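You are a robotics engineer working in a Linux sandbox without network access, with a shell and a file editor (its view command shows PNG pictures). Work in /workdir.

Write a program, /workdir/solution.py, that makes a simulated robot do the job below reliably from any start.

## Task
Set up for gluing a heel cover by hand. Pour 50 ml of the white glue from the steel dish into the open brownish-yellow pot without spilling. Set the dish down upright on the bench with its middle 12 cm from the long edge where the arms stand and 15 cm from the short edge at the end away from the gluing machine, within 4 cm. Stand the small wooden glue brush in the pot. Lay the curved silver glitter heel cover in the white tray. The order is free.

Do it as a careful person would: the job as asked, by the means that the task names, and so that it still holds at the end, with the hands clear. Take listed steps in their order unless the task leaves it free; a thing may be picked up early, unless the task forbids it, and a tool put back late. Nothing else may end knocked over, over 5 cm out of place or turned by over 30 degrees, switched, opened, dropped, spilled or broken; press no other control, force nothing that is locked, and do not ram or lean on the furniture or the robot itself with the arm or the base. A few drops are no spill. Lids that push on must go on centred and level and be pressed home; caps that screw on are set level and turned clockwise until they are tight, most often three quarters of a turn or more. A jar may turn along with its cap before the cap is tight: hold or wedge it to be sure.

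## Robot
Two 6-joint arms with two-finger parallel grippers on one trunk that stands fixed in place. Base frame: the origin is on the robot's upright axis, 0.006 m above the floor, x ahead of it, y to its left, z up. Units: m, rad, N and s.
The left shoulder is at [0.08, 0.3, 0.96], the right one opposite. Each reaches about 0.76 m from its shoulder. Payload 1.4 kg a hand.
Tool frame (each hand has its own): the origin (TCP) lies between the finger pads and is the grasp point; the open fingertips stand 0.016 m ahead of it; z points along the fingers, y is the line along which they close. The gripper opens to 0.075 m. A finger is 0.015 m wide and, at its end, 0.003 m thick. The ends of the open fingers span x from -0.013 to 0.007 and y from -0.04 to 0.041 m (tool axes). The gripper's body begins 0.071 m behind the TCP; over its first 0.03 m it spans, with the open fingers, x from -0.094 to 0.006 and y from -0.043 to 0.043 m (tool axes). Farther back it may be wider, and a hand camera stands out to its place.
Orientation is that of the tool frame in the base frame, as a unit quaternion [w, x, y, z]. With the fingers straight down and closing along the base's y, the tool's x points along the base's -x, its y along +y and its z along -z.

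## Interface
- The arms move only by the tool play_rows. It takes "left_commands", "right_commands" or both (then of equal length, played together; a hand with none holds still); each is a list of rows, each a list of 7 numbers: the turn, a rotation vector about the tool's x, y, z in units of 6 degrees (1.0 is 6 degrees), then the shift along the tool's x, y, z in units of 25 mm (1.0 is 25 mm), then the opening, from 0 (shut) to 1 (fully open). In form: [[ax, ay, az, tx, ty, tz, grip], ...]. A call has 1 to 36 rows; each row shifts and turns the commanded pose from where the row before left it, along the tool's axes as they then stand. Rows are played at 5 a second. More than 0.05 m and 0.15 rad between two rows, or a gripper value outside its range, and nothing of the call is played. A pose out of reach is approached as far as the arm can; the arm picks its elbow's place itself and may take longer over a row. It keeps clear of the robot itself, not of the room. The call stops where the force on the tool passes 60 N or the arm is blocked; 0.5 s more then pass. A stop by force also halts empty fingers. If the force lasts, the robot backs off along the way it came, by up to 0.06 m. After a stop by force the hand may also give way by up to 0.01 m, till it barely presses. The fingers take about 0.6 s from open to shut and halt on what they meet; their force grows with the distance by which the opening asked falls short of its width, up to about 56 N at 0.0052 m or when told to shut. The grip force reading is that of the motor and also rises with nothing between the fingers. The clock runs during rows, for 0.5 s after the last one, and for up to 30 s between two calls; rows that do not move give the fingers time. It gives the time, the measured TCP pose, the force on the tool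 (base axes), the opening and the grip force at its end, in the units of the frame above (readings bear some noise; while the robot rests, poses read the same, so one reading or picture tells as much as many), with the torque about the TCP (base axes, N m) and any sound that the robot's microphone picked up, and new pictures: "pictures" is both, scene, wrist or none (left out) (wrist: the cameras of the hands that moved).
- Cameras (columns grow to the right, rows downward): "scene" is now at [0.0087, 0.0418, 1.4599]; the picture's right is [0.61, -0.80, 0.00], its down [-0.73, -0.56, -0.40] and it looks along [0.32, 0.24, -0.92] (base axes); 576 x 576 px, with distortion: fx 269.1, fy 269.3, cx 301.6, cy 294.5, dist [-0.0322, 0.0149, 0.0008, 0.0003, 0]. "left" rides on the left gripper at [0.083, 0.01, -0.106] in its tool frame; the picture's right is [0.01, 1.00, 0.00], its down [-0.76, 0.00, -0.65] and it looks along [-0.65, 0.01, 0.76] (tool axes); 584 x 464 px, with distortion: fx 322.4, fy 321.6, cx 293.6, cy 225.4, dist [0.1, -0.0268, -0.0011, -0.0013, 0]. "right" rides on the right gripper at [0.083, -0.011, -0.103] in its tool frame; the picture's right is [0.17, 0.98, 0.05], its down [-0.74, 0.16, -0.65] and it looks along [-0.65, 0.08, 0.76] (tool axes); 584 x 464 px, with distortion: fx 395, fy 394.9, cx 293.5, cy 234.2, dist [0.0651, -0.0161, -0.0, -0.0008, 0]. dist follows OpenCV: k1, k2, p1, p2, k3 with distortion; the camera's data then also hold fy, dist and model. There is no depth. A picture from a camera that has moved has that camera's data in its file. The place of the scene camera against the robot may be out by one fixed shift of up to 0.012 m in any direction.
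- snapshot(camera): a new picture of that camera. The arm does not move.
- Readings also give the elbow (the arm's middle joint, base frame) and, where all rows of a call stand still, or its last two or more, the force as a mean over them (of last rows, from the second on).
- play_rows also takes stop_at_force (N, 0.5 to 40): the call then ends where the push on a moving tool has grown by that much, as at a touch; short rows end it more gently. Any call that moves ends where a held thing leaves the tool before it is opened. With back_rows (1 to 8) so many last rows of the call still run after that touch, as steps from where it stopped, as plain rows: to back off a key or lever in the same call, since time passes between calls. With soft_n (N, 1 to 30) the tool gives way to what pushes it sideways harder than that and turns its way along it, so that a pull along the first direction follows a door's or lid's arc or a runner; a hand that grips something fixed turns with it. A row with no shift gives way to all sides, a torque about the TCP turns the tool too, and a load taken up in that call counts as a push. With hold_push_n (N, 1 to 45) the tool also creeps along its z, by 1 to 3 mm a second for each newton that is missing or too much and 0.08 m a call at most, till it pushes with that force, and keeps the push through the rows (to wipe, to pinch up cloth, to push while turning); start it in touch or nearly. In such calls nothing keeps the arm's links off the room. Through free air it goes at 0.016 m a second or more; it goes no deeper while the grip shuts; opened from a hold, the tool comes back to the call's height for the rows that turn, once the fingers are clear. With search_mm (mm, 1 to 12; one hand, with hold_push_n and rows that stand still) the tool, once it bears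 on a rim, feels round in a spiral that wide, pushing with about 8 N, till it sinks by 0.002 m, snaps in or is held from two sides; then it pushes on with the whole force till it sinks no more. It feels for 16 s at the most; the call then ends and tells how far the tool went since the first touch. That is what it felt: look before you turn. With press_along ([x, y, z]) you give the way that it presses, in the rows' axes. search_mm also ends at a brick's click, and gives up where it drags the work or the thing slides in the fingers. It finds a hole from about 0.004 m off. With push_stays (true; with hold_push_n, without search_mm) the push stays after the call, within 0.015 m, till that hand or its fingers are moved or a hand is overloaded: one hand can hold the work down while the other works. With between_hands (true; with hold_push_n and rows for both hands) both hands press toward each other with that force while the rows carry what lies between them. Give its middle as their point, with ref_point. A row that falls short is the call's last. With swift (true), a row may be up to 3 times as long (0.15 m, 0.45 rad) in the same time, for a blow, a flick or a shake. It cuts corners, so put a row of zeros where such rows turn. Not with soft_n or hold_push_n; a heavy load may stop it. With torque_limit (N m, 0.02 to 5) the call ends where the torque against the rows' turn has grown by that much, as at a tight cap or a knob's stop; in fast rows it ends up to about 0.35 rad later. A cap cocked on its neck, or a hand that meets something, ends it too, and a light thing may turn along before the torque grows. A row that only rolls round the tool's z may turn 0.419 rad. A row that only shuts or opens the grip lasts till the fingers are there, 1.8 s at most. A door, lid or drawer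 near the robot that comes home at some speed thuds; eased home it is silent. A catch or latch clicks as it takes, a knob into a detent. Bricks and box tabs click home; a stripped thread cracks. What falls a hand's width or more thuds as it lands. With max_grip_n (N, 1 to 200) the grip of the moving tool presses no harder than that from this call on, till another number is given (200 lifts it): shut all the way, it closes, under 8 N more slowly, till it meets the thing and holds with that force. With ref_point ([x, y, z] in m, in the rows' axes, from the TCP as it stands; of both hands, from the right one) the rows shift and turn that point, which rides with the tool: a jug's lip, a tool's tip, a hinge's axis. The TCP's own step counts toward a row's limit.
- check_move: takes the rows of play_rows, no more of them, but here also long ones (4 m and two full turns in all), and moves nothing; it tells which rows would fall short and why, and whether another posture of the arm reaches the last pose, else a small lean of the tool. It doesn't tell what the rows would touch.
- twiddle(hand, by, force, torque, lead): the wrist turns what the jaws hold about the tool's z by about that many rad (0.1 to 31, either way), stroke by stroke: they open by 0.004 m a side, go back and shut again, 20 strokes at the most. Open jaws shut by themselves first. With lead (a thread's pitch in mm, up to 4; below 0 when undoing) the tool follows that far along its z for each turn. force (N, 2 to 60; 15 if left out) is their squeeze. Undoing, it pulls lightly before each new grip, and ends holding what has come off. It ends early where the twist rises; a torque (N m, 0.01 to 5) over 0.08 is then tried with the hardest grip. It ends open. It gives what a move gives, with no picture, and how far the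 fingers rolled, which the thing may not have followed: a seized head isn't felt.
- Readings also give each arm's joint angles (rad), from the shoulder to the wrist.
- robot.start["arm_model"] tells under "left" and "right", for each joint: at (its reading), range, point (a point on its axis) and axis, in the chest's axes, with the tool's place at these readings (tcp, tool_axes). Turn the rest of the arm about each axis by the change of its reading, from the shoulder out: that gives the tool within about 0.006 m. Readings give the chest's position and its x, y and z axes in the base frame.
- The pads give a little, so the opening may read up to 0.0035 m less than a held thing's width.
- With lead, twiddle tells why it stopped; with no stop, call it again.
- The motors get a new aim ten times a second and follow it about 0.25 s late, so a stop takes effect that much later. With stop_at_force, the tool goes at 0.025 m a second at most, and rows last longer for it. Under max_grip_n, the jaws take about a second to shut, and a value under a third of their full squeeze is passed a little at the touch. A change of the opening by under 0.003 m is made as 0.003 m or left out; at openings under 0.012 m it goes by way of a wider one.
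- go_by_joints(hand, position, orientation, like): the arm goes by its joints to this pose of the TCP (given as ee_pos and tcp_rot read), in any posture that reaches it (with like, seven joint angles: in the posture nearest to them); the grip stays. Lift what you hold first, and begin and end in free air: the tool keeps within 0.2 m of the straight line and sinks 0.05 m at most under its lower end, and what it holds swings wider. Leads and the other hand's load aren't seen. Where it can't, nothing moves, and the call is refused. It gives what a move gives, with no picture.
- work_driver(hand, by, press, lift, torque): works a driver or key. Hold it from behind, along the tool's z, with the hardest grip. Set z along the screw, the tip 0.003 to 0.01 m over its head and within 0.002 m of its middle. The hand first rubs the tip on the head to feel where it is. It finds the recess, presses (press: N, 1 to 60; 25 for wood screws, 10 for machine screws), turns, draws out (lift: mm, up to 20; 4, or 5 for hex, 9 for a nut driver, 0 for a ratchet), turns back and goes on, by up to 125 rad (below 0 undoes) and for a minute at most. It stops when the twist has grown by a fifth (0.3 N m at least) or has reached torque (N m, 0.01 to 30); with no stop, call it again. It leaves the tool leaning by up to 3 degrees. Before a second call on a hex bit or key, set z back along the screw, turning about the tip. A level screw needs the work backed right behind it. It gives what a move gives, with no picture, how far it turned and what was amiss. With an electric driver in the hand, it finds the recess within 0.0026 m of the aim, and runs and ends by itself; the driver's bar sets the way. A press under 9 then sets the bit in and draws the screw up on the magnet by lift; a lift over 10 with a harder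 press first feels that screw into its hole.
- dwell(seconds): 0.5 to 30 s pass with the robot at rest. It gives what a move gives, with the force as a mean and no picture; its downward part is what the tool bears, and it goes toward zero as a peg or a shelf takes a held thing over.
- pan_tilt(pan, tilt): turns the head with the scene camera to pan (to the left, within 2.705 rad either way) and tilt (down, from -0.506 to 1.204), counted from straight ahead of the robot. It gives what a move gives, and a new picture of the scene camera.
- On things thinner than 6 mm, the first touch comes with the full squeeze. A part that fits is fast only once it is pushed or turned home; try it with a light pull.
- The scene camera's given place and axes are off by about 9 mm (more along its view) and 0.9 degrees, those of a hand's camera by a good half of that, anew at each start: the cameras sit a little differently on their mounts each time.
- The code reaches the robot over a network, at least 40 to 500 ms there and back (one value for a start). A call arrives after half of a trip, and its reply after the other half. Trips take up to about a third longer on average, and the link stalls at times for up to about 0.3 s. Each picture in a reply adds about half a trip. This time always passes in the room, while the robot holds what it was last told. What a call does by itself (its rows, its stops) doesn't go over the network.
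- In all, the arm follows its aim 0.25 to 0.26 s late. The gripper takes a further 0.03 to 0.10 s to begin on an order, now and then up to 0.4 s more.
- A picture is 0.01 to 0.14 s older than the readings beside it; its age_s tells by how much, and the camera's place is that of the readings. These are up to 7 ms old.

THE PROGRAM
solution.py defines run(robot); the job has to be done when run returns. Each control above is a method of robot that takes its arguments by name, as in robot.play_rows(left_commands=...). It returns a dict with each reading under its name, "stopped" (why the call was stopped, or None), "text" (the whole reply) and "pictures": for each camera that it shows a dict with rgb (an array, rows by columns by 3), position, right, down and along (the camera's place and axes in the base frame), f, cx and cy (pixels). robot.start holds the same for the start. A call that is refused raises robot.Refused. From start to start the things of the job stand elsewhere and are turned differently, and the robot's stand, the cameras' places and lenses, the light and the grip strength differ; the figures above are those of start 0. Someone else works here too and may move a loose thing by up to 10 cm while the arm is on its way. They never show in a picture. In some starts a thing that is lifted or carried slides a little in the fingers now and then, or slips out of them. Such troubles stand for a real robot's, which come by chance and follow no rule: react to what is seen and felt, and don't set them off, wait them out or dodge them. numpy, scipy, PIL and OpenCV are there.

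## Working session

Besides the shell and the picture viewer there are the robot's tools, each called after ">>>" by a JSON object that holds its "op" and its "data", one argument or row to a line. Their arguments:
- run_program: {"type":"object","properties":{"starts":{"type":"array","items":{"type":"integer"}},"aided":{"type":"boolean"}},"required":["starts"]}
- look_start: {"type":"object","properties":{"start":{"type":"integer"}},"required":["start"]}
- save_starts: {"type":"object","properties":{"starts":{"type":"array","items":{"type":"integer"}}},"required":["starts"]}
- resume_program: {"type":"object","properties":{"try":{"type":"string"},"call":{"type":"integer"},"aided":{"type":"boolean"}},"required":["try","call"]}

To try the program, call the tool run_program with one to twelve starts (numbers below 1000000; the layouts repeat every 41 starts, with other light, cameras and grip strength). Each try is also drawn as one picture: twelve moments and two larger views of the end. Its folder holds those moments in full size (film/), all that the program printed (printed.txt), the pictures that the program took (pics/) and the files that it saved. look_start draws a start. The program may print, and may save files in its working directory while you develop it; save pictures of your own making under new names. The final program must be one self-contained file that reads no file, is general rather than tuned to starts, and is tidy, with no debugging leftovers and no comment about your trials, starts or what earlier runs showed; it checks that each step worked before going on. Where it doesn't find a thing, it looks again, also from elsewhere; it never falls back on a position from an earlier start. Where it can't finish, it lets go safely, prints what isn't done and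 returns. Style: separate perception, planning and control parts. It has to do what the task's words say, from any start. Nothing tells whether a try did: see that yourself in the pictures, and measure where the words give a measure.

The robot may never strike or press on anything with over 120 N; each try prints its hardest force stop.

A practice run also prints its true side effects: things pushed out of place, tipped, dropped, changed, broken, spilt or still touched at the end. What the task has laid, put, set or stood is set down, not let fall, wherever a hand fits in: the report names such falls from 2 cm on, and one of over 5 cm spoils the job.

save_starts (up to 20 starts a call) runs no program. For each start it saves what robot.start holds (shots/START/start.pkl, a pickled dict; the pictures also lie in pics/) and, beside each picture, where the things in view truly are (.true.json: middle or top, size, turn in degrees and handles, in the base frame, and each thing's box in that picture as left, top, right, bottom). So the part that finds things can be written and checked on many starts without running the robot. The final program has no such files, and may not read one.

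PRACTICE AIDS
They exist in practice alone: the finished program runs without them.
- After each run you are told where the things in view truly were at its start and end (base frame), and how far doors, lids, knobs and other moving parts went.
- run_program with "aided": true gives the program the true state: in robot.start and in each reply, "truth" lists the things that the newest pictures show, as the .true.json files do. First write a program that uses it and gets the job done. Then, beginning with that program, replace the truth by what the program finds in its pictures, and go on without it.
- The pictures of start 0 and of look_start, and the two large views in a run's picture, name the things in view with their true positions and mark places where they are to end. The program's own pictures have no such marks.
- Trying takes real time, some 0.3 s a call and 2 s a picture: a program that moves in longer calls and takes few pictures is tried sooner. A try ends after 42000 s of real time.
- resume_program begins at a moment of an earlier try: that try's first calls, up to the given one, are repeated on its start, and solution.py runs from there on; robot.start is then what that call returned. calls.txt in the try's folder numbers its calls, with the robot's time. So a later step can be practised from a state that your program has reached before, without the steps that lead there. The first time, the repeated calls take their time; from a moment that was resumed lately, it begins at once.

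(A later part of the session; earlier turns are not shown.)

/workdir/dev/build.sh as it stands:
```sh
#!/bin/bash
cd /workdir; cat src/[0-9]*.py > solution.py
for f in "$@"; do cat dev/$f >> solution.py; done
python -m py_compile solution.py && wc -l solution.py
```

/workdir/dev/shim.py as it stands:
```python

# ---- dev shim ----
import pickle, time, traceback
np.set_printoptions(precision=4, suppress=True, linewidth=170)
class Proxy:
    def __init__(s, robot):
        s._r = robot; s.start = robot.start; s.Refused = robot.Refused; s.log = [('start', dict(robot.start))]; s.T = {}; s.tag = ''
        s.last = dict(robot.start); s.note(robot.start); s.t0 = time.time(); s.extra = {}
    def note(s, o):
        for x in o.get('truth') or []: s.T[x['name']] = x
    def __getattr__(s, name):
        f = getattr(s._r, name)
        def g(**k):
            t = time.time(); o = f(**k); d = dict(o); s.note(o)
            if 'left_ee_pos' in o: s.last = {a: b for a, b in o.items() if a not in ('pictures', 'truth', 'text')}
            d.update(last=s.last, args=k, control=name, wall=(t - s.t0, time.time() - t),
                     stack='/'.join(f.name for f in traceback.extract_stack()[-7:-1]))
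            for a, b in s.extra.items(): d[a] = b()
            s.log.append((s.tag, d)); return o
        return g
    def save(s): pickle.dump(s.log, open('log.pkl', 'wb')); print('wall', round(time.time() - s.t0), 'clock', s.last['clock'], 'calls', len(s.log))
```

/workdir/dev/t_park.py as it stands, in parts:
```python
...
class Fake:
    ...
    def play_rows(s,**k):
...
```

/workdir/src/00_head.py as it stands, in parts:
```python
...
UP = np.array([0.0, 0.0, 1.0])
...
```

View /workdir/tmp/a.png

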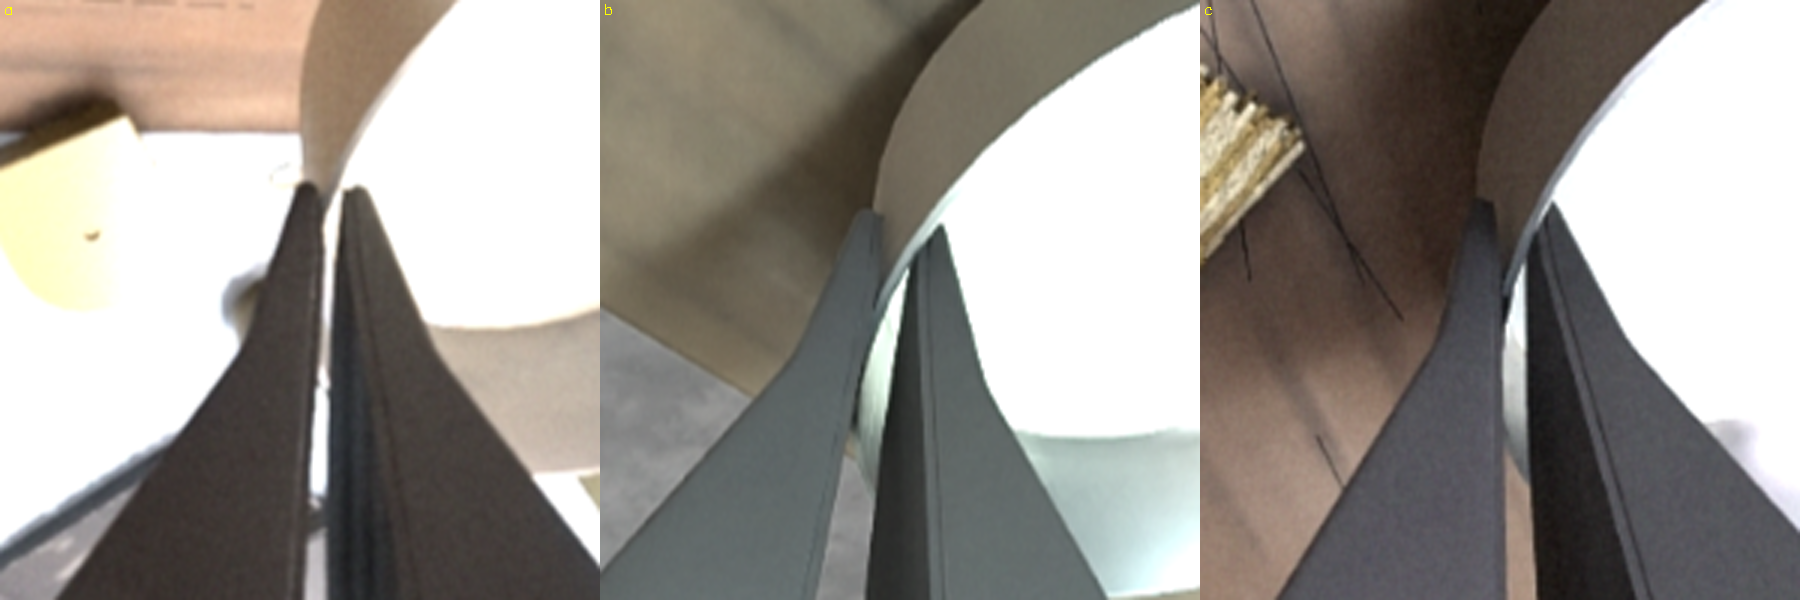

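```bash
cd /workdir && tail -5 runs/009_start22/calls.txt | cut -c1-200; cat > dev/e6.py <<'E'
def run(robot):
    r = Proxy(robot)
    q = robot.start.get('right_tcp_rot'); print(list(robot.start))
    R = Rotation.from_quat(np.roll(q, -1)).as_matrix()
    for k in range(11):
        o = r.play_rows(right_commands=[[0, 0, 0, *(R.T @ UP * .005 / .025), 0]] * 2, pictures='wrist')
        d = r.T['steel glue dish']; print(o['clock'], o['right_ee_pos'], o['right_grip_width'], o['right_finger_force'], o['right_ft_force'], d['centre'], d['tilt'], d['yaw'], o['stopped'])
        if o['stopped']: print(o['text']); break
    r.save()
E
dev/build.sh shim.py e6.py
```

```text
79 125.4 s play_rows
80 127.1 s play_rows
81 127.3 s snapshot
82 130.8 s play_rows
83 131.7 s go_by_joints
1865 solution.py
```

>>> {"op": "resume_program", "data": {
  "try": "009_start22",
  "call": 80,
  "aided": true
}}

```text
start 22: the program ran to its end; ended at 134 s after 6 calls; force stops 0; side effects: spilled 15 ml or g; something was spilt; picture: runs/010_start22/film.png
truly, at the start (base frame, m): steel glue dish middle [0.402, -0.297, 0.77], turned 95.0 degrees; yellow glue pot middle [0.378, -0.191, 0.792], turned -81.0 degrees; bench back strip top [0.313, 0.136, 0.75], turned 95.0 degrees; glue brush middle [0.274, -0.315, 0.754], turned 36.0 degrees; long glitter heel cover middle [0.318, -0.024, 0.75], its own corners [[0.358, -0.028, 0.75], [0.37, 0.028, 0.75], [0.245, -0.033, 0.75], [0.296, -0.057, 0.75]], 100% lying open; white work tray middle [0.292, 0.231, 0.765], turned -147.0 degrees; batch card middle [0.484, 0.272, 0.759], turned 104.0 degrees; glued block of batch cards middle [0.48, 0.267, 0.755], turned 97.0 degrees; medium shoe heel middle [0.5,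 -0.324, 0.761], turned 52.0 degrees; small shoe heel middle [0.549, -0.248, 0.759], turned -103.0 degrees; small shoe heel middle [0.515, -0.177, 0.759], turned -105.0 degrees; rubber stamp middle [0.483, 0.113, 0.79], turned 91.0 degrees; medium shoe heel middle [0.512, -0.12, 0.76], turned 116.0 degrees; tally sheet middle [0.617, 0.297, 0.763], its own corners [[0.709, 0.234, 0.762], [0.706, 0.362, 0.762], [0.526, 0.359, 0.762], [0.529, 0.231, 0.762]], 100% lying open; green scrap tray middle [0.573, -0.436, 0.769], turned 82.0 degrees; yellow pull ring middle [0.593, 0.393, 0.752], turned 103.0 degrees
truly, at the end (base frame, m): steel glue dish middle [0.344, -0.286, 0.775], turned 89.0 degrees; yellow glue pot middle [0.378, -0.191, 0.792], turned -81.0 degrees; bench back strip top [0.313, 0.136, 0.75], turned 95.0 degrees; glue brush middle [0.274, -0.315, 0.754], turned 36.0 degrees; long glitter heel cover middle [0.284, 0.227, 0.758], its own corners [[0.315, 0.224, 0.754], [0.314, 0.281, 0.754], [0.222, 0.215, 0.756], [0.276, 0.196, 0.754]], 100% lying open; white work tray middle [0.292, 0.231, 0.765], turned -147.0 degrees; medium shoe heel middle [0.5, -0.324, 0.761], turned 52.0 degrees; small shoe heel middle [0.515, -0.177, 0.759], turned -105.0 degrees; small shoe heel middle [0.549, -0.248, 0.759], turned -103.0 degrees; medium shoe heel middle [0.512, -0.12, 0.76], turned 116.0 degrees; scorched heel middle [0.577, -0.409, 0.763], turned -18.0 degrees; large shoe heel middle [0.49, -0.059, 0.757], turned 98.0 degrees; green scrap tray middle [0.573, -0.436, 0.769], turned 82.0 degrees; scorched heel middle [0.569, -0.464, 0.763], turned 172.0 degrees; medium shoe heel middle [0.555, -0.089, 0.761], turned -66.0 degrees; small shoe heel middle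 [0.5, -0.004, 0.759], turned -60.0 degrees
['stopped', 'text', 'clock', 'left_ee_pos', 'left_tcp_rot', 'left_ft_force', 'left_moment', 'left_grip_width', 'left_finger_force', 'left_joint angles', 'left_elbow', 'right_ee_pos', 'right_tcp_rot', 'right_ft_force', 'right_moment', 'right_grip_width', 'right_finger_force', 'right_joint angles', 'right_elbow', "right joints allow a turn about the tool's z of", 'chest position', 'chest axes', 'head pan, tilt', 'truth', 'pictures', 'arm_model']
128.2 [0.3433, -0.2871, 0.8283] 0.0048 53.8 [0.8, 0.3, -5.2] [0.388, -0.301, 0.799] 2 88.0 None
129.4 [0.3436, -0.2875, 0.8384] 0.0048 53.7 [0.7, 0.9, -4.3] [0.388, -0.301, 0.809] 2 88.0 None
130.6 [0.3432, -0.2864, 0.848] 0.0048 53.4 [-0.6, -0.4, -3.5] [0.388, -0.301, 0.819] 2 88.0 None
131.8 [0.3429, -0.2874, 0.8573] 0.0048 53.6 [0.0, 0.5, -4.4] [0.387, -0.301, 0.828] 2 88.0 None
133.0 [0.343, -0.2868, 0.8681] 0.0048 54.2 [0.1, -0.2, -3.5] [0.387, -0.301, 0.839] 2 88.0 None
134.2 [0.3502, -0.2879, 0.8832] 0.0 41.5 [-0.2, 1.2, -1.5] [0.342, -0.287, 0.775] 8 89.0 stopped in row 2 (right hand): the held thing left the tool; the commanded pose is now the measured one
clock: 134.2
left_ee_pos: [0.3401, -0.071, 1.0447]
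left_tcp_rot: [-0.07, -0.039, 0.959, -0.27]
left_ft_force: [-2.6, 0.9, -0.3]
left_moment: [0.07, -0.02, -0.05]
left_grip_width: 0.0751
left_finger_force: 0.0
left_joint angles: [0.689, 0.674, 0.0, 0.799, 1.382, 1.077, 0.845]
left_elbow: [0.203, 0.1821, 1.166]
right_ee_pos: [0.3502, -0.2879, 0.8832]
right_tcp_rot: [0.119, 0.786, 0.596, 0.115]
right_ft_force: [-0.2, 1.2, -1.5]
right_moment: [0.0, 0.0, -0.02]
right_grip_width: 0.0
right_finger_force: 41.5
right_joint angles: [-0.098, -0.168, 0.0, 2.436, 0.543, 1.59, 1.744]
right_elbow: [0.036, -0.2983, 1.2201]
right joints allow a turn about the tool's z of: [0.175, -4.014]
chest position: [-0.0001, -0.0, 0.9599]
chest axes: [[1.0, 0.0, 0.0], [0.0, 1.0, 0.0], [0.0, 0.0, 1.0]]
head pan, tilt: [-0.201, 1.002]
stopped in row 2 (right hand): the held thing left the tool; the commanded pose is now the measured one
wall 38 clock 134.2 calls 7
```

```bash
cd /workdir && cat > dev/e6.py <<'E'
def run(robot):
    r = Proxy(robot)
    q = robot.start.get('right_tcp_rot')
    R = Rotation.from_quat(np.roll(q, -1)).as_matrix()
    def pr(o): d = r.T['steel glue dish']; print(o['clock'], o['right_ee_pos'], o['right_grip_width'], o['right_finger_force'], o['right_ft_force'], d['centre'], d['tilt'], d['yaw'], o['stopped'])
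    pr(r.play_rows(right_commands=[[0, 0, 0, 0, 0, DEEP / 4 / .025, .38]] * 4, pictures='wrist'))
    for g in (.25, .15, .08, 0): o = r.play_rows(right_commands=[[0, 0, 0, 0, 0, 0, g]])
    for k in range(9):
        o = r.play_rows(right_commands=[[0, 0, 0, *(R.T @ UP * .005 / .025), 0]] * 4, pictures='wrist'); pr(o)
        if o['stopped']: break
    r.dwell(seconds=2)
    r.save()
DEEP = .016
E
dev/build.sh shim.py e6.py
```

```text
1869 solution.py
```

>>> {"op": "resume_program", "data": {
  "try": "009_start22",
  "call": 74,
  "aided": true
}}

```text
start 22: the program ran to its end; ended at 143 s after 15 calls; force stops 0; side effects: glue dish is still touched; picture: runs/011_start22/film.png
truly, at the start (base frame, m): steel glue dish middle [0.402, -0.297, 0.77], turned 95.0 degrees; yellow glue pot middle [0.378, -0.191, 0.792], turned -81.0 degrees; bench back strip top [0.313, 0.136, 0.75], turned 95.0 degrees; glue brush middle [0.274, -0.315, 0.754], turned 36.0 degrees; long glitter heel cover middle [0.318, -0.024, 0.75], its own corners [[0.358, -0.028, 0.75], [0.37, 0.028, 0.75], [0.245, -0.033, 0.75], [0.296, -0.057, 0.75]], 100% lying open; white work tray middle [0.292, 0.231, 0.765], turned -147.0 degrees; batch card middle [0.484, 0.272, 0.759], turned 104.0 degrees; glued block of batch cards middle [0.48, 0.267, 0.755], turned 97.0 degrees; medium shoe heel middle [0.5, -0.324, 0.761], turned 52.0 degrees; small shoe heel middle [0.549, -0.248, 0.759], turned -103.0 degrees; small shoe heel middle [0.515, -0.177, 0.759], turned -105.0 degrees; rubber stamp middle [0.483, 0.113, 0.79], turned 91.0 degrees; medium shoe heel middle [0.512, -0.12, 0.76], turned 116.0 degrees; tally sheet middle [0.617, 0.297, 0.763], its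 own corners [[0.709, 0.234, 0.762], [0.706, 0.362, 0.762], [0.526, 0.359, 0.762], [0.529, 0.231, 0.762]], 100% lying open; green scrap tray middle [0.573, -0.436, 0.769], turned 82.0 degrees; yellow pull ring middle [0.593, 0.393, 0.752], turned 103.0 degrees
truly, at the end (base frame, m): steel glue dish middle [0.389, -0.307, 0.935], turned 81.0 degrees; yellow glue pot middle [0.378, -0.191, 0.792], turned -81.0 degrees; bench back strip top [0.313, 0.136, 0.75], turned 95.0 degrees; glue brush middle [0.274, -0.315, 0.754], turned 36.0 degrees; long glitter heel cover middle [0.284, 0.227, 0.758], its own corners [[0.315, 0.224, 0.754], [0.314, 0.281, 0.754], [0.222, 0.215, 0.756], [0.276, 0.196, 0.754]], 100% lying open; white work tray middle [0.292, 0.231, 0.765], turned -147.0 degrees; medium shoe heel middle [0.5, -0.324, 0.761], turned 52.0 degrees; small shoe heel middle [0.515, -0.177, 0.759], turned -105.0 degrees; small shoe heel middle [0.549, -0.248, 0.759], turned -103.0 degrees; medium shoe heel middle [0.512, -0.12, 0.76], turned 116.0 degrees; scorched heel middle [0.577, -0.409, 0.763], turned -18.0 degrees; large shoe heel middle [0.49, -0.059, 0.757], turned 98.0 degrees; green scrap tray middle [0.573, -0.436, 0.769], turned 82.0 degrees; small shoe heel middle [0.5, -0.004, 0.759], turned -60.0 degrees; scorched heel middle [0.569, -0.464, 0.763], turned 172.0 degrees; medium shoe heel middle [0.555, -0.089, 0.761], turned -66.0 degrees
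122.0 [0.3563, -0.2887, 0.7816] 0.0285 0.1 [-1.4, 2.0, 1.6] [0.402, -0.297, 0.77] 0 95.0 None
127.4 [0.349, -0.2878, 0.7935] 0.0063 43.4 [0.1, -0.1, -3.8] [0.387, -0.307, 0.779] 2 81.0 None
129.0 [0.3484, -0.2877, 0.8135] 0.0063 42.9 [-1.7, 0.9, -3.8] [0.387, -0.306, 0.799] 2 81.0 None
130.6 [0.3491, -0.2875, 0.8334] 0.0063 42.9 [-0.5, -0.2, -4.0] [0.387, -0.307, 0.818] 2 81.0 None
132.2 [0.3499, -0.2878, 0.8528] 0.0063 43.1 [3.1, -0.4, -3.1] [0.388, -0.307, 0.838] 2 81.0 None
133.8 [0.349, -0.2879, 0.8719] 0.0063 42.8 [0.9, -0.2, -4.1] [0.387, -0.306, 0.857] 2 81.0 None
135.4 [0.3497, -0.2875, 0.8921] 0.0063 43.0 [-3.1, 0.0, -3.6] [0.388, -0.307, 0.877] 2 81.0 None
137.0 [0.3501, -0.2877, 0.9115] 0.0063 43.2 [-2.7, 0.1, -6.0] [0.388, -0.307, 0.896] 2 81.0 None
138.6 [0.3512, -0.288, 0.9307] 0.0063 42.4 [0.3, 0.4, -3.7] [0.389, -0.307, 0.915] 2 81.0 None
140.2 [0.3514, -0.2878, 0.9503] 0.0063 43.1 [0.3, 0.5, -4.2] [0.389, -0.307, 0.935] 2 81.0 None
wall 95 clock 143.0 calls 16
```

```bash
cd /workdir && sed -i 's/^DEEP = .*/DEEP = .000/; s/range(9)/range(7)/' dev/e6.py && dev/build.sh shim.py e6.py
```

```text
1869 solution.py
```

>>> {"op": "resume_program", "data": {
  "try": "009_start22",
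  "call": 74,
  "aided": true
}}

```text
start 22: the program ran to its end; ended at 140 s after 13 calls; force stops 0; side effects: glue dish is still touched; picture: runs/012_start22/film.png
truly, at the start (base frame, m): steel glue dish middle [0.402, -0.297, 0.77], turned 95.0 degrees; yellow glue pot middle [0.378, -0.191, 0.792], turned -81.0 degrees; bench back strip top [0.313, 0.136, 0.75], turned 95.0 degrees; glue brush middle [0.274, -0.315, 0.754], turned 36.0 degrees; long glitter heel cover middle [0.318, -0.024, 0.75], its own corners [[0.358, -0.028, 0.75], [0.37, 0.028, 0.75], [0.245, -0.033, 0.75], [0.296, -0.057, 0.75]], 100% lying open; white work tray middle [0.292, 0.231, 0.765], turned -147.0 degrees; batch card middle [0.484, 0.272, 0.759], turned 104.0 degrees; glued block of batch cards middle [0.48, 0.267, 0.755], turned 97.0 degrees; medium shoe heel middle [0.5, -0.324, 0.761], turned 52.0 degrees; small shoe heel middle [0.549, -0.248, 0.759], turned -103.0 degrees; small shoe heel middle [0.515, -0.177, 0.759], turned -105.0 degrees; rubber stamp middle [0.483, 0.113, 0.79], turned 91.0 degrees; medium shoe heel middle [0.512, -0.12, 0.76], turned 116.0 degrees; tally sheet middle [0.617, 0.297, 0.763], its own corners [[0.709, 0.234, 0.762], [0.706, 0.362, 0.762], [0.526, 0.359, 0.762], [0.529, 0.231, 0.762]], 100% lying open; green scrap tray middle [0.573, -0.436, 0.769], turned 82.0 degrees; yellow pull ring middle [0.593, 0.393, 0.752], turned 103.0 degrees
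truly, at the end (base frame, m): steel glue dish middle [0.389, -0.301, 0.897], turned 89.0 degrees; yellow glue pot middle [0.378, -0.191, 0.792], turned -81.0 degrees; bench back strip top [0.313, 0.136, 0.75], turned 95.0 degrees; glue brush middle [0.274, -0.315, 0.754], turned 36.0 degrees; long glitter heel cover middle [0.284, 0.227, 0.758], its own corners [[0.315, 0.224, 0.754], [0.314, 0.281, 0.754], [0.222, 0.215, 0.756], [0.276, 0.196, 0.754]], 100% lying open; white work tray middle [0.292, 0.231, 0.765], turned -147.0 degrees; medium shoe heel middle [0.5, -0.324, 0.761], turned 52.0 degrees; small shoe heel middle [0.515, -0.177, 0.759], turned -105.0 degrees; small shoe heel middle [0.549, -0.248, 0.759], turned -103.0 degrees; medium shoe heel middle [0.512, -0.12, 0.76], turned 116.0 degrees; scorched heel middle [0.577, -0.409, 0.763], turned -18.0 degrees; large shoe heel middle [0.49, -0.059, 0.757], turned 98.0 degrees; green scrap tray middle [0.573, -0.436, 0.769], turned 82.0 degrees; scorched heel middle [0.569, -0.464, 0.763], turned 172.0 degrees; medium shoe heel middle [0.555, -0.089, 0.761], turned -66.0 degrees; small shoe heel middle [0.5, -0.004, 0.759], turned -60.0 degrees
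122.0 [0.3522, -0.2884, 0.7967] 0.0285 0.0 [-1.7, 2.0, 0.2] [0.402, -0.297, 0.77] 0 95.0 None
127.6 [0.3431, -0.2869, 0.8088] 0.0048 53.5 [0.8, 0.6, -5.3] [0.388, -0.301, 0.78] 2 89.0 None
129.2 [0.3431, -0.287, 0.8283] 0.0048 53.1 [0.3, 0.6, -3.4] [0.388, -0.301, 0.799] 2 89.0 None
130.8 [0.3439, -0.2869, 0.8472] 0.0048 53.8 [-0.1, 0.7, -4.0] [0.388, -0.301, 0.818] 2 89.0 None
132.4 [0.3444, -0.2871, 0.8672] 0.0048 54.1 [-0.7, 0.5, -3.4] [0.389, -0.301, 0.838] 2 89.0 None
134.0 [0.3442, -0.287, 0.8869] 0.0048 54.2 [-0.1, 0.3, -3.8] [0.388, -0.301, 0.858] 2 89.0 None
135.6 [0.3445, -0.287, 0.9063] 0.0048 54.3 [-0.2, 0.9, -4.6] [0.388, -0.301, 0.877] 2 89.0 None
137.2 [0.3452, -0.2867, 0.9259] 0.0048 53.4 [-0.5, -0.1, -4.5] [0.389, -0.301, 0.897] 2 89.0 None
wall 72 clock 140.0 calls 14
```

```bash
cd /workdir && ls && wc -l src/* dev/* && cat src/00_head.py src/10_view.py
```

```text
__pycache__
dev
pics
runs
shots
solution.py
src
start0
tmp
   136 src/00_head.py
   141 src/10_view.py
   240 src/20_vessel.py
   189 src/30_flat.py
   129 src/40_kin.py
   136 src/50_room.py
   292 src/60_plans.py
   160 src/70_arm.py
   178 src/80_scene.py
   234 src/90_job.py
    26 dev/ba.py
   115 dev/base.py
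     4 dev/build.sh
    60 dev/e1.py
    64 dev/e2.py
    49 dev/e3.py
    80 dev/e4.py
    62 dev/e5.py
    13 dev/e6.py
     5 dev/ed.py
    53 dev/geo.py
    54 dev/geo2.py
    32 dev/lib.py
    14 dev/mont.py
    21 dev/shim.py
    10 dev/show.py
    11 dev/t_fric.py
    19 dev/t_hand.py
    11 dev/t_kin.py
    24 dev/t_park.py
    38 dev/t_plan.py
    12 dev/t_rect.py
    11 dev/t_s.py
    20 dev/t_scene.py
    10 dev/t_tips.py
    16 dev/t_ves.py
     9 dev/t_x.py
    37 dev/tips.py
    57 dev/trace.py
  2772 total
"""Sets up a bench for gluing a heel cover.

The right hand lays the cover in the tray, pours 50 ml of glue from the dish
into the pot, sets the dish down by the bench's corner and stands the brush in
the pot.  The head camera finds things roughly, the hand cameras measure them.

Parts: geometry, perception, planning, control, and the job that joins them.
"""
import copy
import itertools
import math
from collections import namedtuple
from contextlib import suppress
from math import radians

import cv2
import numpy as np
from scipy.optimize import brentq, least_squares, minimize
from scipy.spatial.transform import Rotation

# What the task asks for (ml, m).
POUR_ML = 50.0
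GOAL_FROM_FRONT = 0.12
GOAL_FROM_END = 0.15

# Nominal shapes (m); their common scale is measured.
Shape = namedtuple("Shape", "name top foot height wall depth")
DISH = Shape("dish", top=0.0505, foot=0.0380, height=0.041, wall=0.0010, depth=0.0385)
POT = Shape("pot", top=0.0360, foot=0.0330, height=0.085, wall=0.0020, depth=0.082)
TRAY_SIZE = np.array([0.170, 0.100, 0.030])
BRUSH_LENGTH = 0.115
BRUSH_RADIUS = 0.005
BENCH_HEIGHT = 0.75     # a first guess only
STRIP_WIDTH = 0.267     # bare wood between the bench's front edge and the mat

FULL_OPENING = 0.075


class Trouble(Exception):
    """A step could not be done as planned."""


class Moved(Trouble):
    """A thing is no longer where the plan has it."""


# =============================================================================
# Geometry
# =============================================================================
UP = np.array([0.0, 0.0, 1.0])
FLAT = np.array([1.0, 1.0, 0.0])
FINGERS_DOWN = np.diag([-1.0, 1.0, -1.0])


def unit(v):
    return np.asarray(v, float) / np.linalg.norm(v, axis=-1, keepdims=True)


def turn(vector):
    """Rotation matrix of a rotation vector."""
    return cv2.Rodrigues(np.asarray(vector, float))[0]


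def turn_vector(matrix):
    return Rotation.from_matrix(matrix).as_rotvec()


def turn_x(angle):
    return turn([angle, 0, 0])


def turn_y(angle):
    return turn([0, angle, 0])


def turn_z(angle):
    return turn([0, 0, angle])


def angle_between(a, b):
    return math.atan2(np.linalg.norm(np.cross(a, b)), np.dot(a, b))


def turn_onto(a, b):
    """The least rotation that takes direction a to direction b."""
    axis = np.cross(a, b)
    return turn(axis / max(np.linalg.norm(axis), 1e-12) * angle_between(a, b))


def heading(angle):
    return np.array([math.cos(angle), math.sin(angle), 0.0])


def bearing(v):
    return math.atan2(v[1], v[0])


def apart(a, b):
    """Horizontal distance."""
    return math.hypot(a[0] - b[0], a[1] - b[1])


class Pose(namedtuple("Pose", "p R")):
    """A place and a set of axes."""

    def __matmul__(self, other):
        return Pose(self.p + self.R @ other.p, self.R @ other.R)

    def inverse(self):
        return Pose(-self.R.T @ self.p, self.R.T)

    def to_world(self, points):
        return np.asarray(points, float) @ self.R.T + self.p

    def to_local(self, points):
        return (np.asarray(points, float) - self.p) @ self.R

    def shifted(self, by):
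        return Pose(self.p + by, self.R)

    def raised(self, by):
        return Pose(self.p + UP * by, self.R)

    def turned(self, rotation, about):
        return Pose(about + rotation @ (self.p - about), rotation @ self.R)

    def toward(self, other, share):
        return Pose(self.p + (other.p - self.p) * share,
                    self.R @ turn(turn_vector(self.R.T @ other.R) * share))

    def gap(self, other):
        """Distance and angle to another pose."""
        cosine = (np.trace(self.R.T @ other.R) - 1) / 2
        return np.linalg.norm(other.p - self.p), math.acos(min(1.0, max(-1.0, cosine)))


# =============================================================================
# Perception
# =============================================================================
def sample(image, pixels):
    pixels = np.asarray(pixels, np.float32)
    flat = pixels.reshape(-1, pixels.shape[-2], 2)
    values = cv2.remap(image, flat[..., 0], flat[..., 1], cv2.INTER_LINEAR,
                       borderMode=cv2.BORDER_REPLICATE)
    return values.reshape(pixels.shape[:-1] + image.shape[2:])


def blur(image, sigma):
    return cv2.GaussianBlur(np.asarray(image, np.float32), (0, 0), sigma)


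def disc(radius):
    size = 2 * int(round(radius)) + 1
    return cv2.getStructuringElement(cv2.MORPH_ELLIPSE, (size, size))


def morph(mask, operation, radius):
    return cv2.morphologyEx(mask.astype(np.uint8), operation, disc(radius)) > 0


def blobs(mask, least):
    """The connected parts of a mask with at least so many cells, largest first."""
    count, labels, stats, _ = cv2.connectedComponentsWithStats(mask.astype(np.uint8))
    order = sorted(range(1, count), key=lambda i: -stats[i, cv2.CC_STAT_AREA])
    return [labels == i for i in order if stats[i, cv2.CC_STAT_AREA] >= least]


def tones(rgb):
    """Lightness, redness and blueness as logarithms, so a colour cast is an offset."""
    log = np.log(np.asarray(rgb, np.float32) + 6)
    return np.stack([log[..., 1], log[..., 0] - log[..., 1], log[..., 2] - log[..., 1]], -1)


class View:
    """A picture with its camera's pose and lens."""

    def __init__(self, picture):
        self.rgb = np.ascontiguousarray(picture["rgb"], np.uint8)
        left, _, right = np.linalg.svd(np.array([picture[k] for k in ("right", "down", "along")]).T)
        self.pose = Pose(np.array(picture["position"], float), left @ right)
        self.lens = np.array([[picture["f"], 0, picture["cx"]],
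                              [0, picture.get("fy", picture["f"]), picture["cy"]], [0, 0, 1.0]])
        self.dist = np.array(picture.get("dist", np.zeros(5)), float)
        self.hidden = np.zeros(self.rgb.shape[:2], np.uint8)    # where the robot is in the way

    def project(self, points):
        local = self.pose.to_local(points)
        depth = np.maximum(local[..., 2], 1e-3)
        x, y = local[..., 0] / depth, local[..., 1] / depth
        k1, k2, p1, p2, k3 = self.dist
        square = x * x + y * y
        r2 = np.minimum(square, 3.5)
        gain = 1 + r2 * (k1 + r2 * (k2 + r2 * k3))
        near = square < 3.5
        u = x * gain + near * (2 * p1 * x * y + p2 * (r2 + 2 * x * x))
        v = y * gain + near * (p1 * (r2 + 2 * y * y) + 2 * p2 * x * y)
        pixels = np.stack([u, v], -1) * np.diag(self.lens)[:2] + self.lens[:2, 2]
        return np.clip(pixels, -5000, 5000)

    def rays(self, pixels):
        flat = cv2.undistortPoints(np.asarray(pixels, float).reshape(-1, 1, 2), self.lens, self.dist)
        return unit(np.c_[flat[:, 0], np.ones(len(flat))] @ self.pose.R.T)

    def shows(self, pixels):
        """Whether pixels lie in the picture and not behind the robot."""
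        size = np.array(self.rgb.shape[1::-1])
        inside = ((pixels > 2) & (pixels < size - 3)).all(-1)
        return inside & (sample(self.hidden, pixels) == 0)

    def hide(self, points):
        """Mark the outline of a convex body as being in the way."""
        hull = cv2.convexHull(self.project(points).astype(np.int32))
        cv2.fillConvexPoly(self.hidden, hull, 255)

    def hide_balls(self, balls):
        corners = unit(np.array([c for c in itertools.product((-1, 0, 1), repeat=3) if any(c)]))
        for ball in balls:
            if self.pose.to_local(ball[:3])[2] > ball[3]:
                self.hide(ball[:3] + corners * ball[3])

    def at_height(self, point, z):
        """Where the line of sight through a point meets the height z."""
        ray = point - self.pose.p
        return self.pose.p + ray * (z - self.pose.p[2]) / ray[2]


# ---- the fingertips ---------------------------------------------------------
TIP_AHEAD = 0.016
TIP_CORNER = np.array([0.004, 0.0018, TIP_AHEAD])   # in tool axes, beyond half the opening
FINGER_EDGE = np.array([(-2.4, 16), (-2.6, 6), (-1.2, 0), (1.2, 0), (4.4, 6), (7.6, 12),
                        (10.2, 16), (16, 24), (-2.4, 24)]) * 1e-3


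def find_fingertip(view, tool, opening, side):
    """The pixel at which one finger ends, or None."""
    cell = 0.00025
    corner = TIP_CORNER * [1, side, 1] + [0, side * opening / 2, 0]
    across, back = np.meshgrid(np.arange(-120, 120) * cell, np.arange(-90, 150) * cell)
    grid = corner + across[..., None] * [0, side, 0] + back[..., None] * unit([-0.82, 0, -0.57])
    pixels = view.project(tool.to_world(grid))
    light = np.log(blur(sample(view.rgb, pixels).max(2), 1.2) + 8)
    slope = [cv2.Sobel(light, -1, 1, 0), cv2.Sobel(light, -1, 0, 1)]
    slope = [s / (np.hypot(*slope) + 0.25) for s in slope]
    finger = np.ones((70, 100), np.float32)
    cv2.fillPoly(finger, [np.round(FINGER_EDGE / cell + [50, 10]).astype(np.int32)], 0.0)
    edge = [cv2.Sobel(blur(finger, 1.2), -1, 1, 0), cv2.Sobel(blur(finger, 1.2), -1, 0, 1)]
    match = sum(cv2.matchTemplate(s, e, cv2.TM_CCORR) for s, e in zip(slope, edge))
    row, column = np.add(np.unravel_index(match.argmax(), match.shape), (10, 50))
    # From inside the finger, follow the dark run outward until it ends.
    row, column = row + 40, column + 5
    dark = np.median(light[row - 4:row + 12, column - 4:column + 4])
    bright = np.percentile(light[max(row - 65, 0):row - 42, column - 20:column + 10], 30)
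    if bright - dark < 0.25:
        return None
    body = morph(light < math.log((math.exp(dark) + math.exp(bright)) / 2), cv2.MORPH_OPEN, 3)
    body[row + 12:], body[:, :column - 30], body[:, column + 35:] = False, False, False
    part = next((b for b in blobs(body, 200) if b[row:row + 12, column].any()), None)
    if part is None:
        return None
    rows, columns = np.nonzero(part)
    end = rows < rows.min() + 4
    if np.ptp(columns[rows < rows.min() + 12]) > 30 or abs(rows.min() + 40 - row) > 28:
        return None
    return pixels[rows.min(), int(round(columns[end].mean()))]


def camera_offset(view, tool, opening):
    """How far a hand camera sits from its given place (tool axes), or None."""
    tips = [find_fingertip(view, tool, opening, side) for side in (-1, 1)]
    if any(tip is None for tip in tips):
        return None
    corners = np.array([TIP_CORNER * [1, s, 1] + [0, s * opening / 2, 0] for s in (-1, 1)])
    fit = least_squares(lambda d: (view.project(tool.to_world(corners - d)) - tips).ravel(),
                        np.zeros(3), x_scale=0.001)
    return fit.x if abs(fit.fun).max() < 2.5 and np.linalg.norm(fit.x) < 0.018 else None
```

```bash
cd /workdir && cat src/20_vessel.py
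```

```text
# ---- the dish and the pot ---------------------------------------------------
RIM, SIDE, GLUE = range(3)      # kinds of edge


class Vessel:
    """An open, tapered, round vessel: the middle of its rim, its axis and its glue level."""

    def __init__(self, shape, scale, centre, axis=UP, level=None):
        self.shape, self.scale = shape, scale
        self.centre, self.axis = np.array(centre, float), unit(axis)
        self.level = level          # the glue's depth under the rim, at scale 1

    @property
    def p(self):
        return self.centre

    @property
    def foot(self):
        return self.centre - self.axis * self.height

    @property
    def radius(self):
        return self.shape.top * self.scale

    @property
    def height(self):
        return self.shape.height * self.scale

    @property
    def flare(self):
        return (self.shape.top - self.shape.foot) / self.shape.height

    @property
    def frame(self):
        return Pose(self.centre, turn_onto(UP, self.axis))

    def but(self, **changes):
        other = copy.copy(self)
        other.__dict__.update(changes)
        return other

    def shifted(self, by):
        return self.but(centre=self.centre + by)

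    def carried(self, pose):
        return self.but(centre=pose.to_world(self.centre), axis=pose.R @ self.axis)

    def rescaled(self, scale, eye):
        """The vessel of another size that looks the same from the eye."""
        return self.but(scale=scale, centre=eye + (self.centre - eye) * scale / self.scale)

    def wall(self, angle, depth, inset=0.0):
        """Points on the wall, by their angle round the axis and depth under the rim."""
        angle, depth = np.broadcast_arrays(angle, depth)
        radius = self.shape.top - inset - self.flare * depth
        local = np.stack([radius * np.cos(angle), radius * np.sin(angle), -depth], -1)
        return self.frame.to_world(local * self.scale)

    def hull(self, margin=0.0, count=16):
        angle = np.linspace(0, 2 * np.pi, count, endpoint=False)
        depth = np.array([-margin, self.shape.height / 2, self.shape.height + margin])
        return self.wall(angle[:, None], depth, -margin).reshape(-1, 3)

    def _under(self, surface):
        """ml under a surface, given as its height over the rim along one diameter."""
        inner = self.shape.top - self.shape.wall
        x, y = np.meshgrid(*[np.linspace(-inner, inner, 121)] * 2)
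        floor = np.maximum(-self.shape.depth, (np.hypot(x, y) - inner) / self.flare)
        return np.maximum(surface(x / inner) - floor, 0).mean() * (2 * inner * 121 / 120) ** 2 \
            * self.scale ** 3 * 1e6

    def content(self):
        """ml of glue in it."""
        return self._under(lambda x: -self.level)

    def capacity(self, tilt, head=0.0):
        """ml that stay in it at a tilt, if the glue stands `head` over the lip."""
        inner = self.shape.top - self.shape.wall
        return self._under(lambda x: (x - 1) * inner * math.tan(tilt) + head / math.cos(tilt))

    def edges(self, eye):
        """The edges seen from the eye: rows of kind, angle, depth and the way that the edge runs."""
        eye = self.frame.to_local(eye) / self.scale
        top, height = self.shape.top, self.shape.height
        angle = np.linspace(0, 2 * np.pi, 120, endpoint=False)
        out = np.c_[np.cos(angle), np.sin(angle)]
        facing = out @ eye[:2] - top - self.flare * eye[2]      # > 0 where the outside shows
        rows = [(RIM, a, 0, 0.01, 0) for a in (angle[facing < 0] if self.shape is POT else angle)]
        if self.shape is POT and facing.max() > 0:
            rows += [(SIDE, a, height, 0.01, 0) for a in angle[facing > 0]]
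            spread = math.acos((top + self.flare * eye[2]) / np.linalg.norm(eye[:2]))
            rows += [(SIDE, bearing(eye) + s * spread, d, 0, -s * 0.0004)
                     for s in (-1, 1) for d in np.linspace(0.05, 0.95, 18) * height]
        if self.level is not None and eye[2] > 0:
            shore = out * (top - self.shape.wall - self.flare * self.level)
            through = shore + (eye[:2] - shore) * self.level / (eye[2] + self.level)
            clear = np.linalg.norm(through, axis=1) < top - 0.004
            rows += [(GLUE, a, 0, 0.01, 0) for a in angle[clear]]
        return np.array(rows)

    def trace(self, view, edges, up=None):
        """Pixels and outward normals of edges; the glue lies square to `up`, else to the axis."""
        kind, angle, depth, by_angle, by_depth = edges.T
        angle, depth = np.r_[angle, angle + by_angle], np.r_[depth, depth + by_depth]
        glue = np.tile(kind == GLUE, 2)
        if glue.any():
            normal = UP if up is None else up @ self.frame.R
            lean = (normal[0] * np.cos(angle) + normal[1] * np.sin(angle)) / normal[2]
            shore = (self.level + lean * (self.shape.top - self.shape.wall)) / (1 + lean * self.flare)
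            depth = np.where(glue, shore, depth)
        here, ahead = np.split(view.project(self.wall(angle, depth, glue * self.shape.wall)), 2)
        along = unit(ahead - here)
        return here, np.c_[-along[:, 1], along[:, 0]]


class VesselFinder:
    """Fits a vessel's outline to the edges in a view."""

    def __init__(self, view):
        self.view = view
        self.tone = tones(blur(view.rgb, 0.6))
        self.colour = blur(view.rgb, 0.6) / 255

    def contrast(self, vessel, kind, pixels, normals, step):
        """How much the picture looks like each edge there, from 0 to 1."""
        inner = sample(self.colour, pixels - normals * step)
        outer = sample(self.colour, pixels + normals * step)
        change = inner - outer
        if vessel.shape is POT:
            rim = (change[..., 0] * 0.7 - change[..., 2]) * 2.5
        else:
            rim = np.linalg.norm(change, axis=-1) * 0.5 + abs(change[..., 0] - change[..., 2])
        value = np.maximum(np.where(kind == GLUE, change.mean(-1), rim), 0)
        return value / (value + 0.05) * self.view.shows(pixels)

    def search(self, guess, reach, up, sizes=7):
        """Slide and size the outline in the picture to where it fits best."""
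        view, eye = self.view, self.view.pose.p
        distance = np.linalg.norm(guess.centre - eye)
        edges = guess.edges(eye)[::3]
        pixels, normals = guess.trace(view, edges, up)
        middle = view.project(guess.centre)
        span = reach / distance * view.lens[0, 0]
        step = max(1.5, span / 22)
        shifts = np.array(list(itertools.product(np.arange(-span, span + step, step), repeat=2)))
        best = (-1, None, None)
        for size in (np.arange(sizes) - sizes // 2) / 3 * min(0.09, reach / distance) + 1:
            moved = middle + (pixels - middle) * size + shifts[:, None]
            score = self.contrast(guess, edges[:, 0], moved, normals, step + 0.5).mean(1)
            score *= 0.5 + self.filled(guess, middle, size, shifts)
            if score.max() > best[0]:
                best = (score.max(), shifts[score.argmax()], size)
        return guess.but(centre=eye + view.rays(middle + best[1])[0] * distance / best[2])

    def filled(self, guess, middle, size, shifts):
        """The share of the outline's inside that has the vessel's colour."""
        inside = guess.wall(np.linspace(0, 2 * np.pi, 12, endpoint=False), 0.0, guess.shape.top * 0.45)
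        pixels = middle + (self.view.project(inside) - middle) * size + shifts[:, None]
        tone = sample(self.tone, pixels) - np.median(self.tone[self.view.hidden == 0], axis=0)
        if guess.shape is POT:
            return (tone[..., 2] < -0.4).mean(1)
        return ((tone[..., 0] > -0.1) & (tone[..., 2] > -0.15)).mean(1)

    def displacement(self, vessel):
        """How far across the line of sight a vessel is from its known place."""
        eye = self.view.pose.p
        best = self.search(vessel.but(level=None), 0.025, None, sizes=1)
        return angle_between(best.centre - eye, vessel.centre - eye) * np.linalg.norm(vessel.centre - eye)

    def find(self, guess, reach=0.03, up=None, lean=radians(6)):
        """The vessel near a guess, or None.  Its axis may differ by about `lean`."""
        if not self.view.shows(self.view.project(guess.hull())).any():
            return None
        vessel = self.search(guess, reach, up)
        if reach > 0.012:
            vessel = self.search(vessel, 0.008, up)
        size = vessel.radius / np.linalg.norm(vessel.centre - self.view.pose.p) * self.view.lens[0, 0]
        for width in np.minimum((6, 5, 4, 3, 2, 2), max(size * 0.1, 2)):
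            edges = vessel.edges(self.view.pose.p)
            pixels, normals = vessel.trace(self.view, edges, up)
            shown = self.view.shows(pixels)
            offsets = np.arange(-width, width + 0.01, 0.125)
            strength = self.contrast(vessel, edges[:, 0], pixels + offsets[:, None, None] * normals,
                                     normals, 1.2)
            peak = (strength * (1 - 0.15 * (offsets[:, None] / 6) ** 2)).argmax(0)
            good = shown & (strength.max(0) > 0.2) & (abs(offsets[peak]) < width - 0.2)
            if good.sum() < 30:
                return None
            seen = pixels + offsets[peak, None] * normals
            vessel, miss = self.settle(vessel, guess, lean, up, edges[good], seen[good], normals[good])
        vessel.support = (miss < 1.0).sum() / max(shown.sum(), 0.6 * len(edges))
        vessel.shore = (miss < 1.0)[edges[good, 0] == GLUE].sum() / 120
        return vessel if vessel.support > 0.5 else None

    def settle(self, vessel, guess, lean, up, edges, seen, normals):
        """The least-squares fit of a vessel to edge pixels, and how far it misses each."""
        axes = vessel.frame.R[:, :2]

        def changed(x):
            level = None if vessel.level is None else vessel.level + x[5] * 1e-3
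            return vessel.but(centre=vessel.centre + x[:3] * 1e-3,
                              axis=unit(vessel.axis + axes @ x[3:5] * 0.01), level=level)

        def misses(x):
            return ((changed(x).trace(self.view, edges, up)[0] - seen) * normals).sum(1)

        def residuals(x):
            miss = misses(x)
            return np.r_[miss / (1 + (miss / 0.7) ** 2) ** 0.375,
                         (changed(x).axis - guess.axis) / lean, x[5] * 0.02]

        x = least_squares(residuals, np.zeros(6), method="lm", max_nfev=100, xtol=1e-3).x
        return changed(x), abs(misses(x))

    def find_level(self, vessel, up=None):
        """The depth at which the glue's edge shows best on the wall."""
        levels = np.arange(0.3, 1.0, 0.01) * vessel.shape.depth
        scores = []
        for level in levels:
            trial = vessel.but(level=level)
            edges = trial.edges(self.view.pose.p)
            edges = edges[edges[:, 0] == GLUE]
            if len(edges) < 8:
                scores.append(0)
                continue
            pixels, normals = trial.trace(self.view, edges, up)
            scores.append(self.contrast(trial, edges[:, 0], pixels, normals, 1.5).sum() / (len(edges) + 20))
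        return levels[np.argmax(scores)]

    def find_filled(self, guess, reach=0.03, up=None, lean=radians(6)):
        """As `find`, for a vessel whose glue level is not known."""
        found = []
        for level in (guess.level, None):
            vessel = self.find(guess.but(level=level), reach, up, lean)
            if vessel is not None:
                found.append(self.find(vessel.but(level=self.find_level(vessel, up)), 0.003, up, lean))
        found = [v for v in found if v is not None and v.shore > 0.12]
        return max(found, key=lambda v: v.support, default=None)
```

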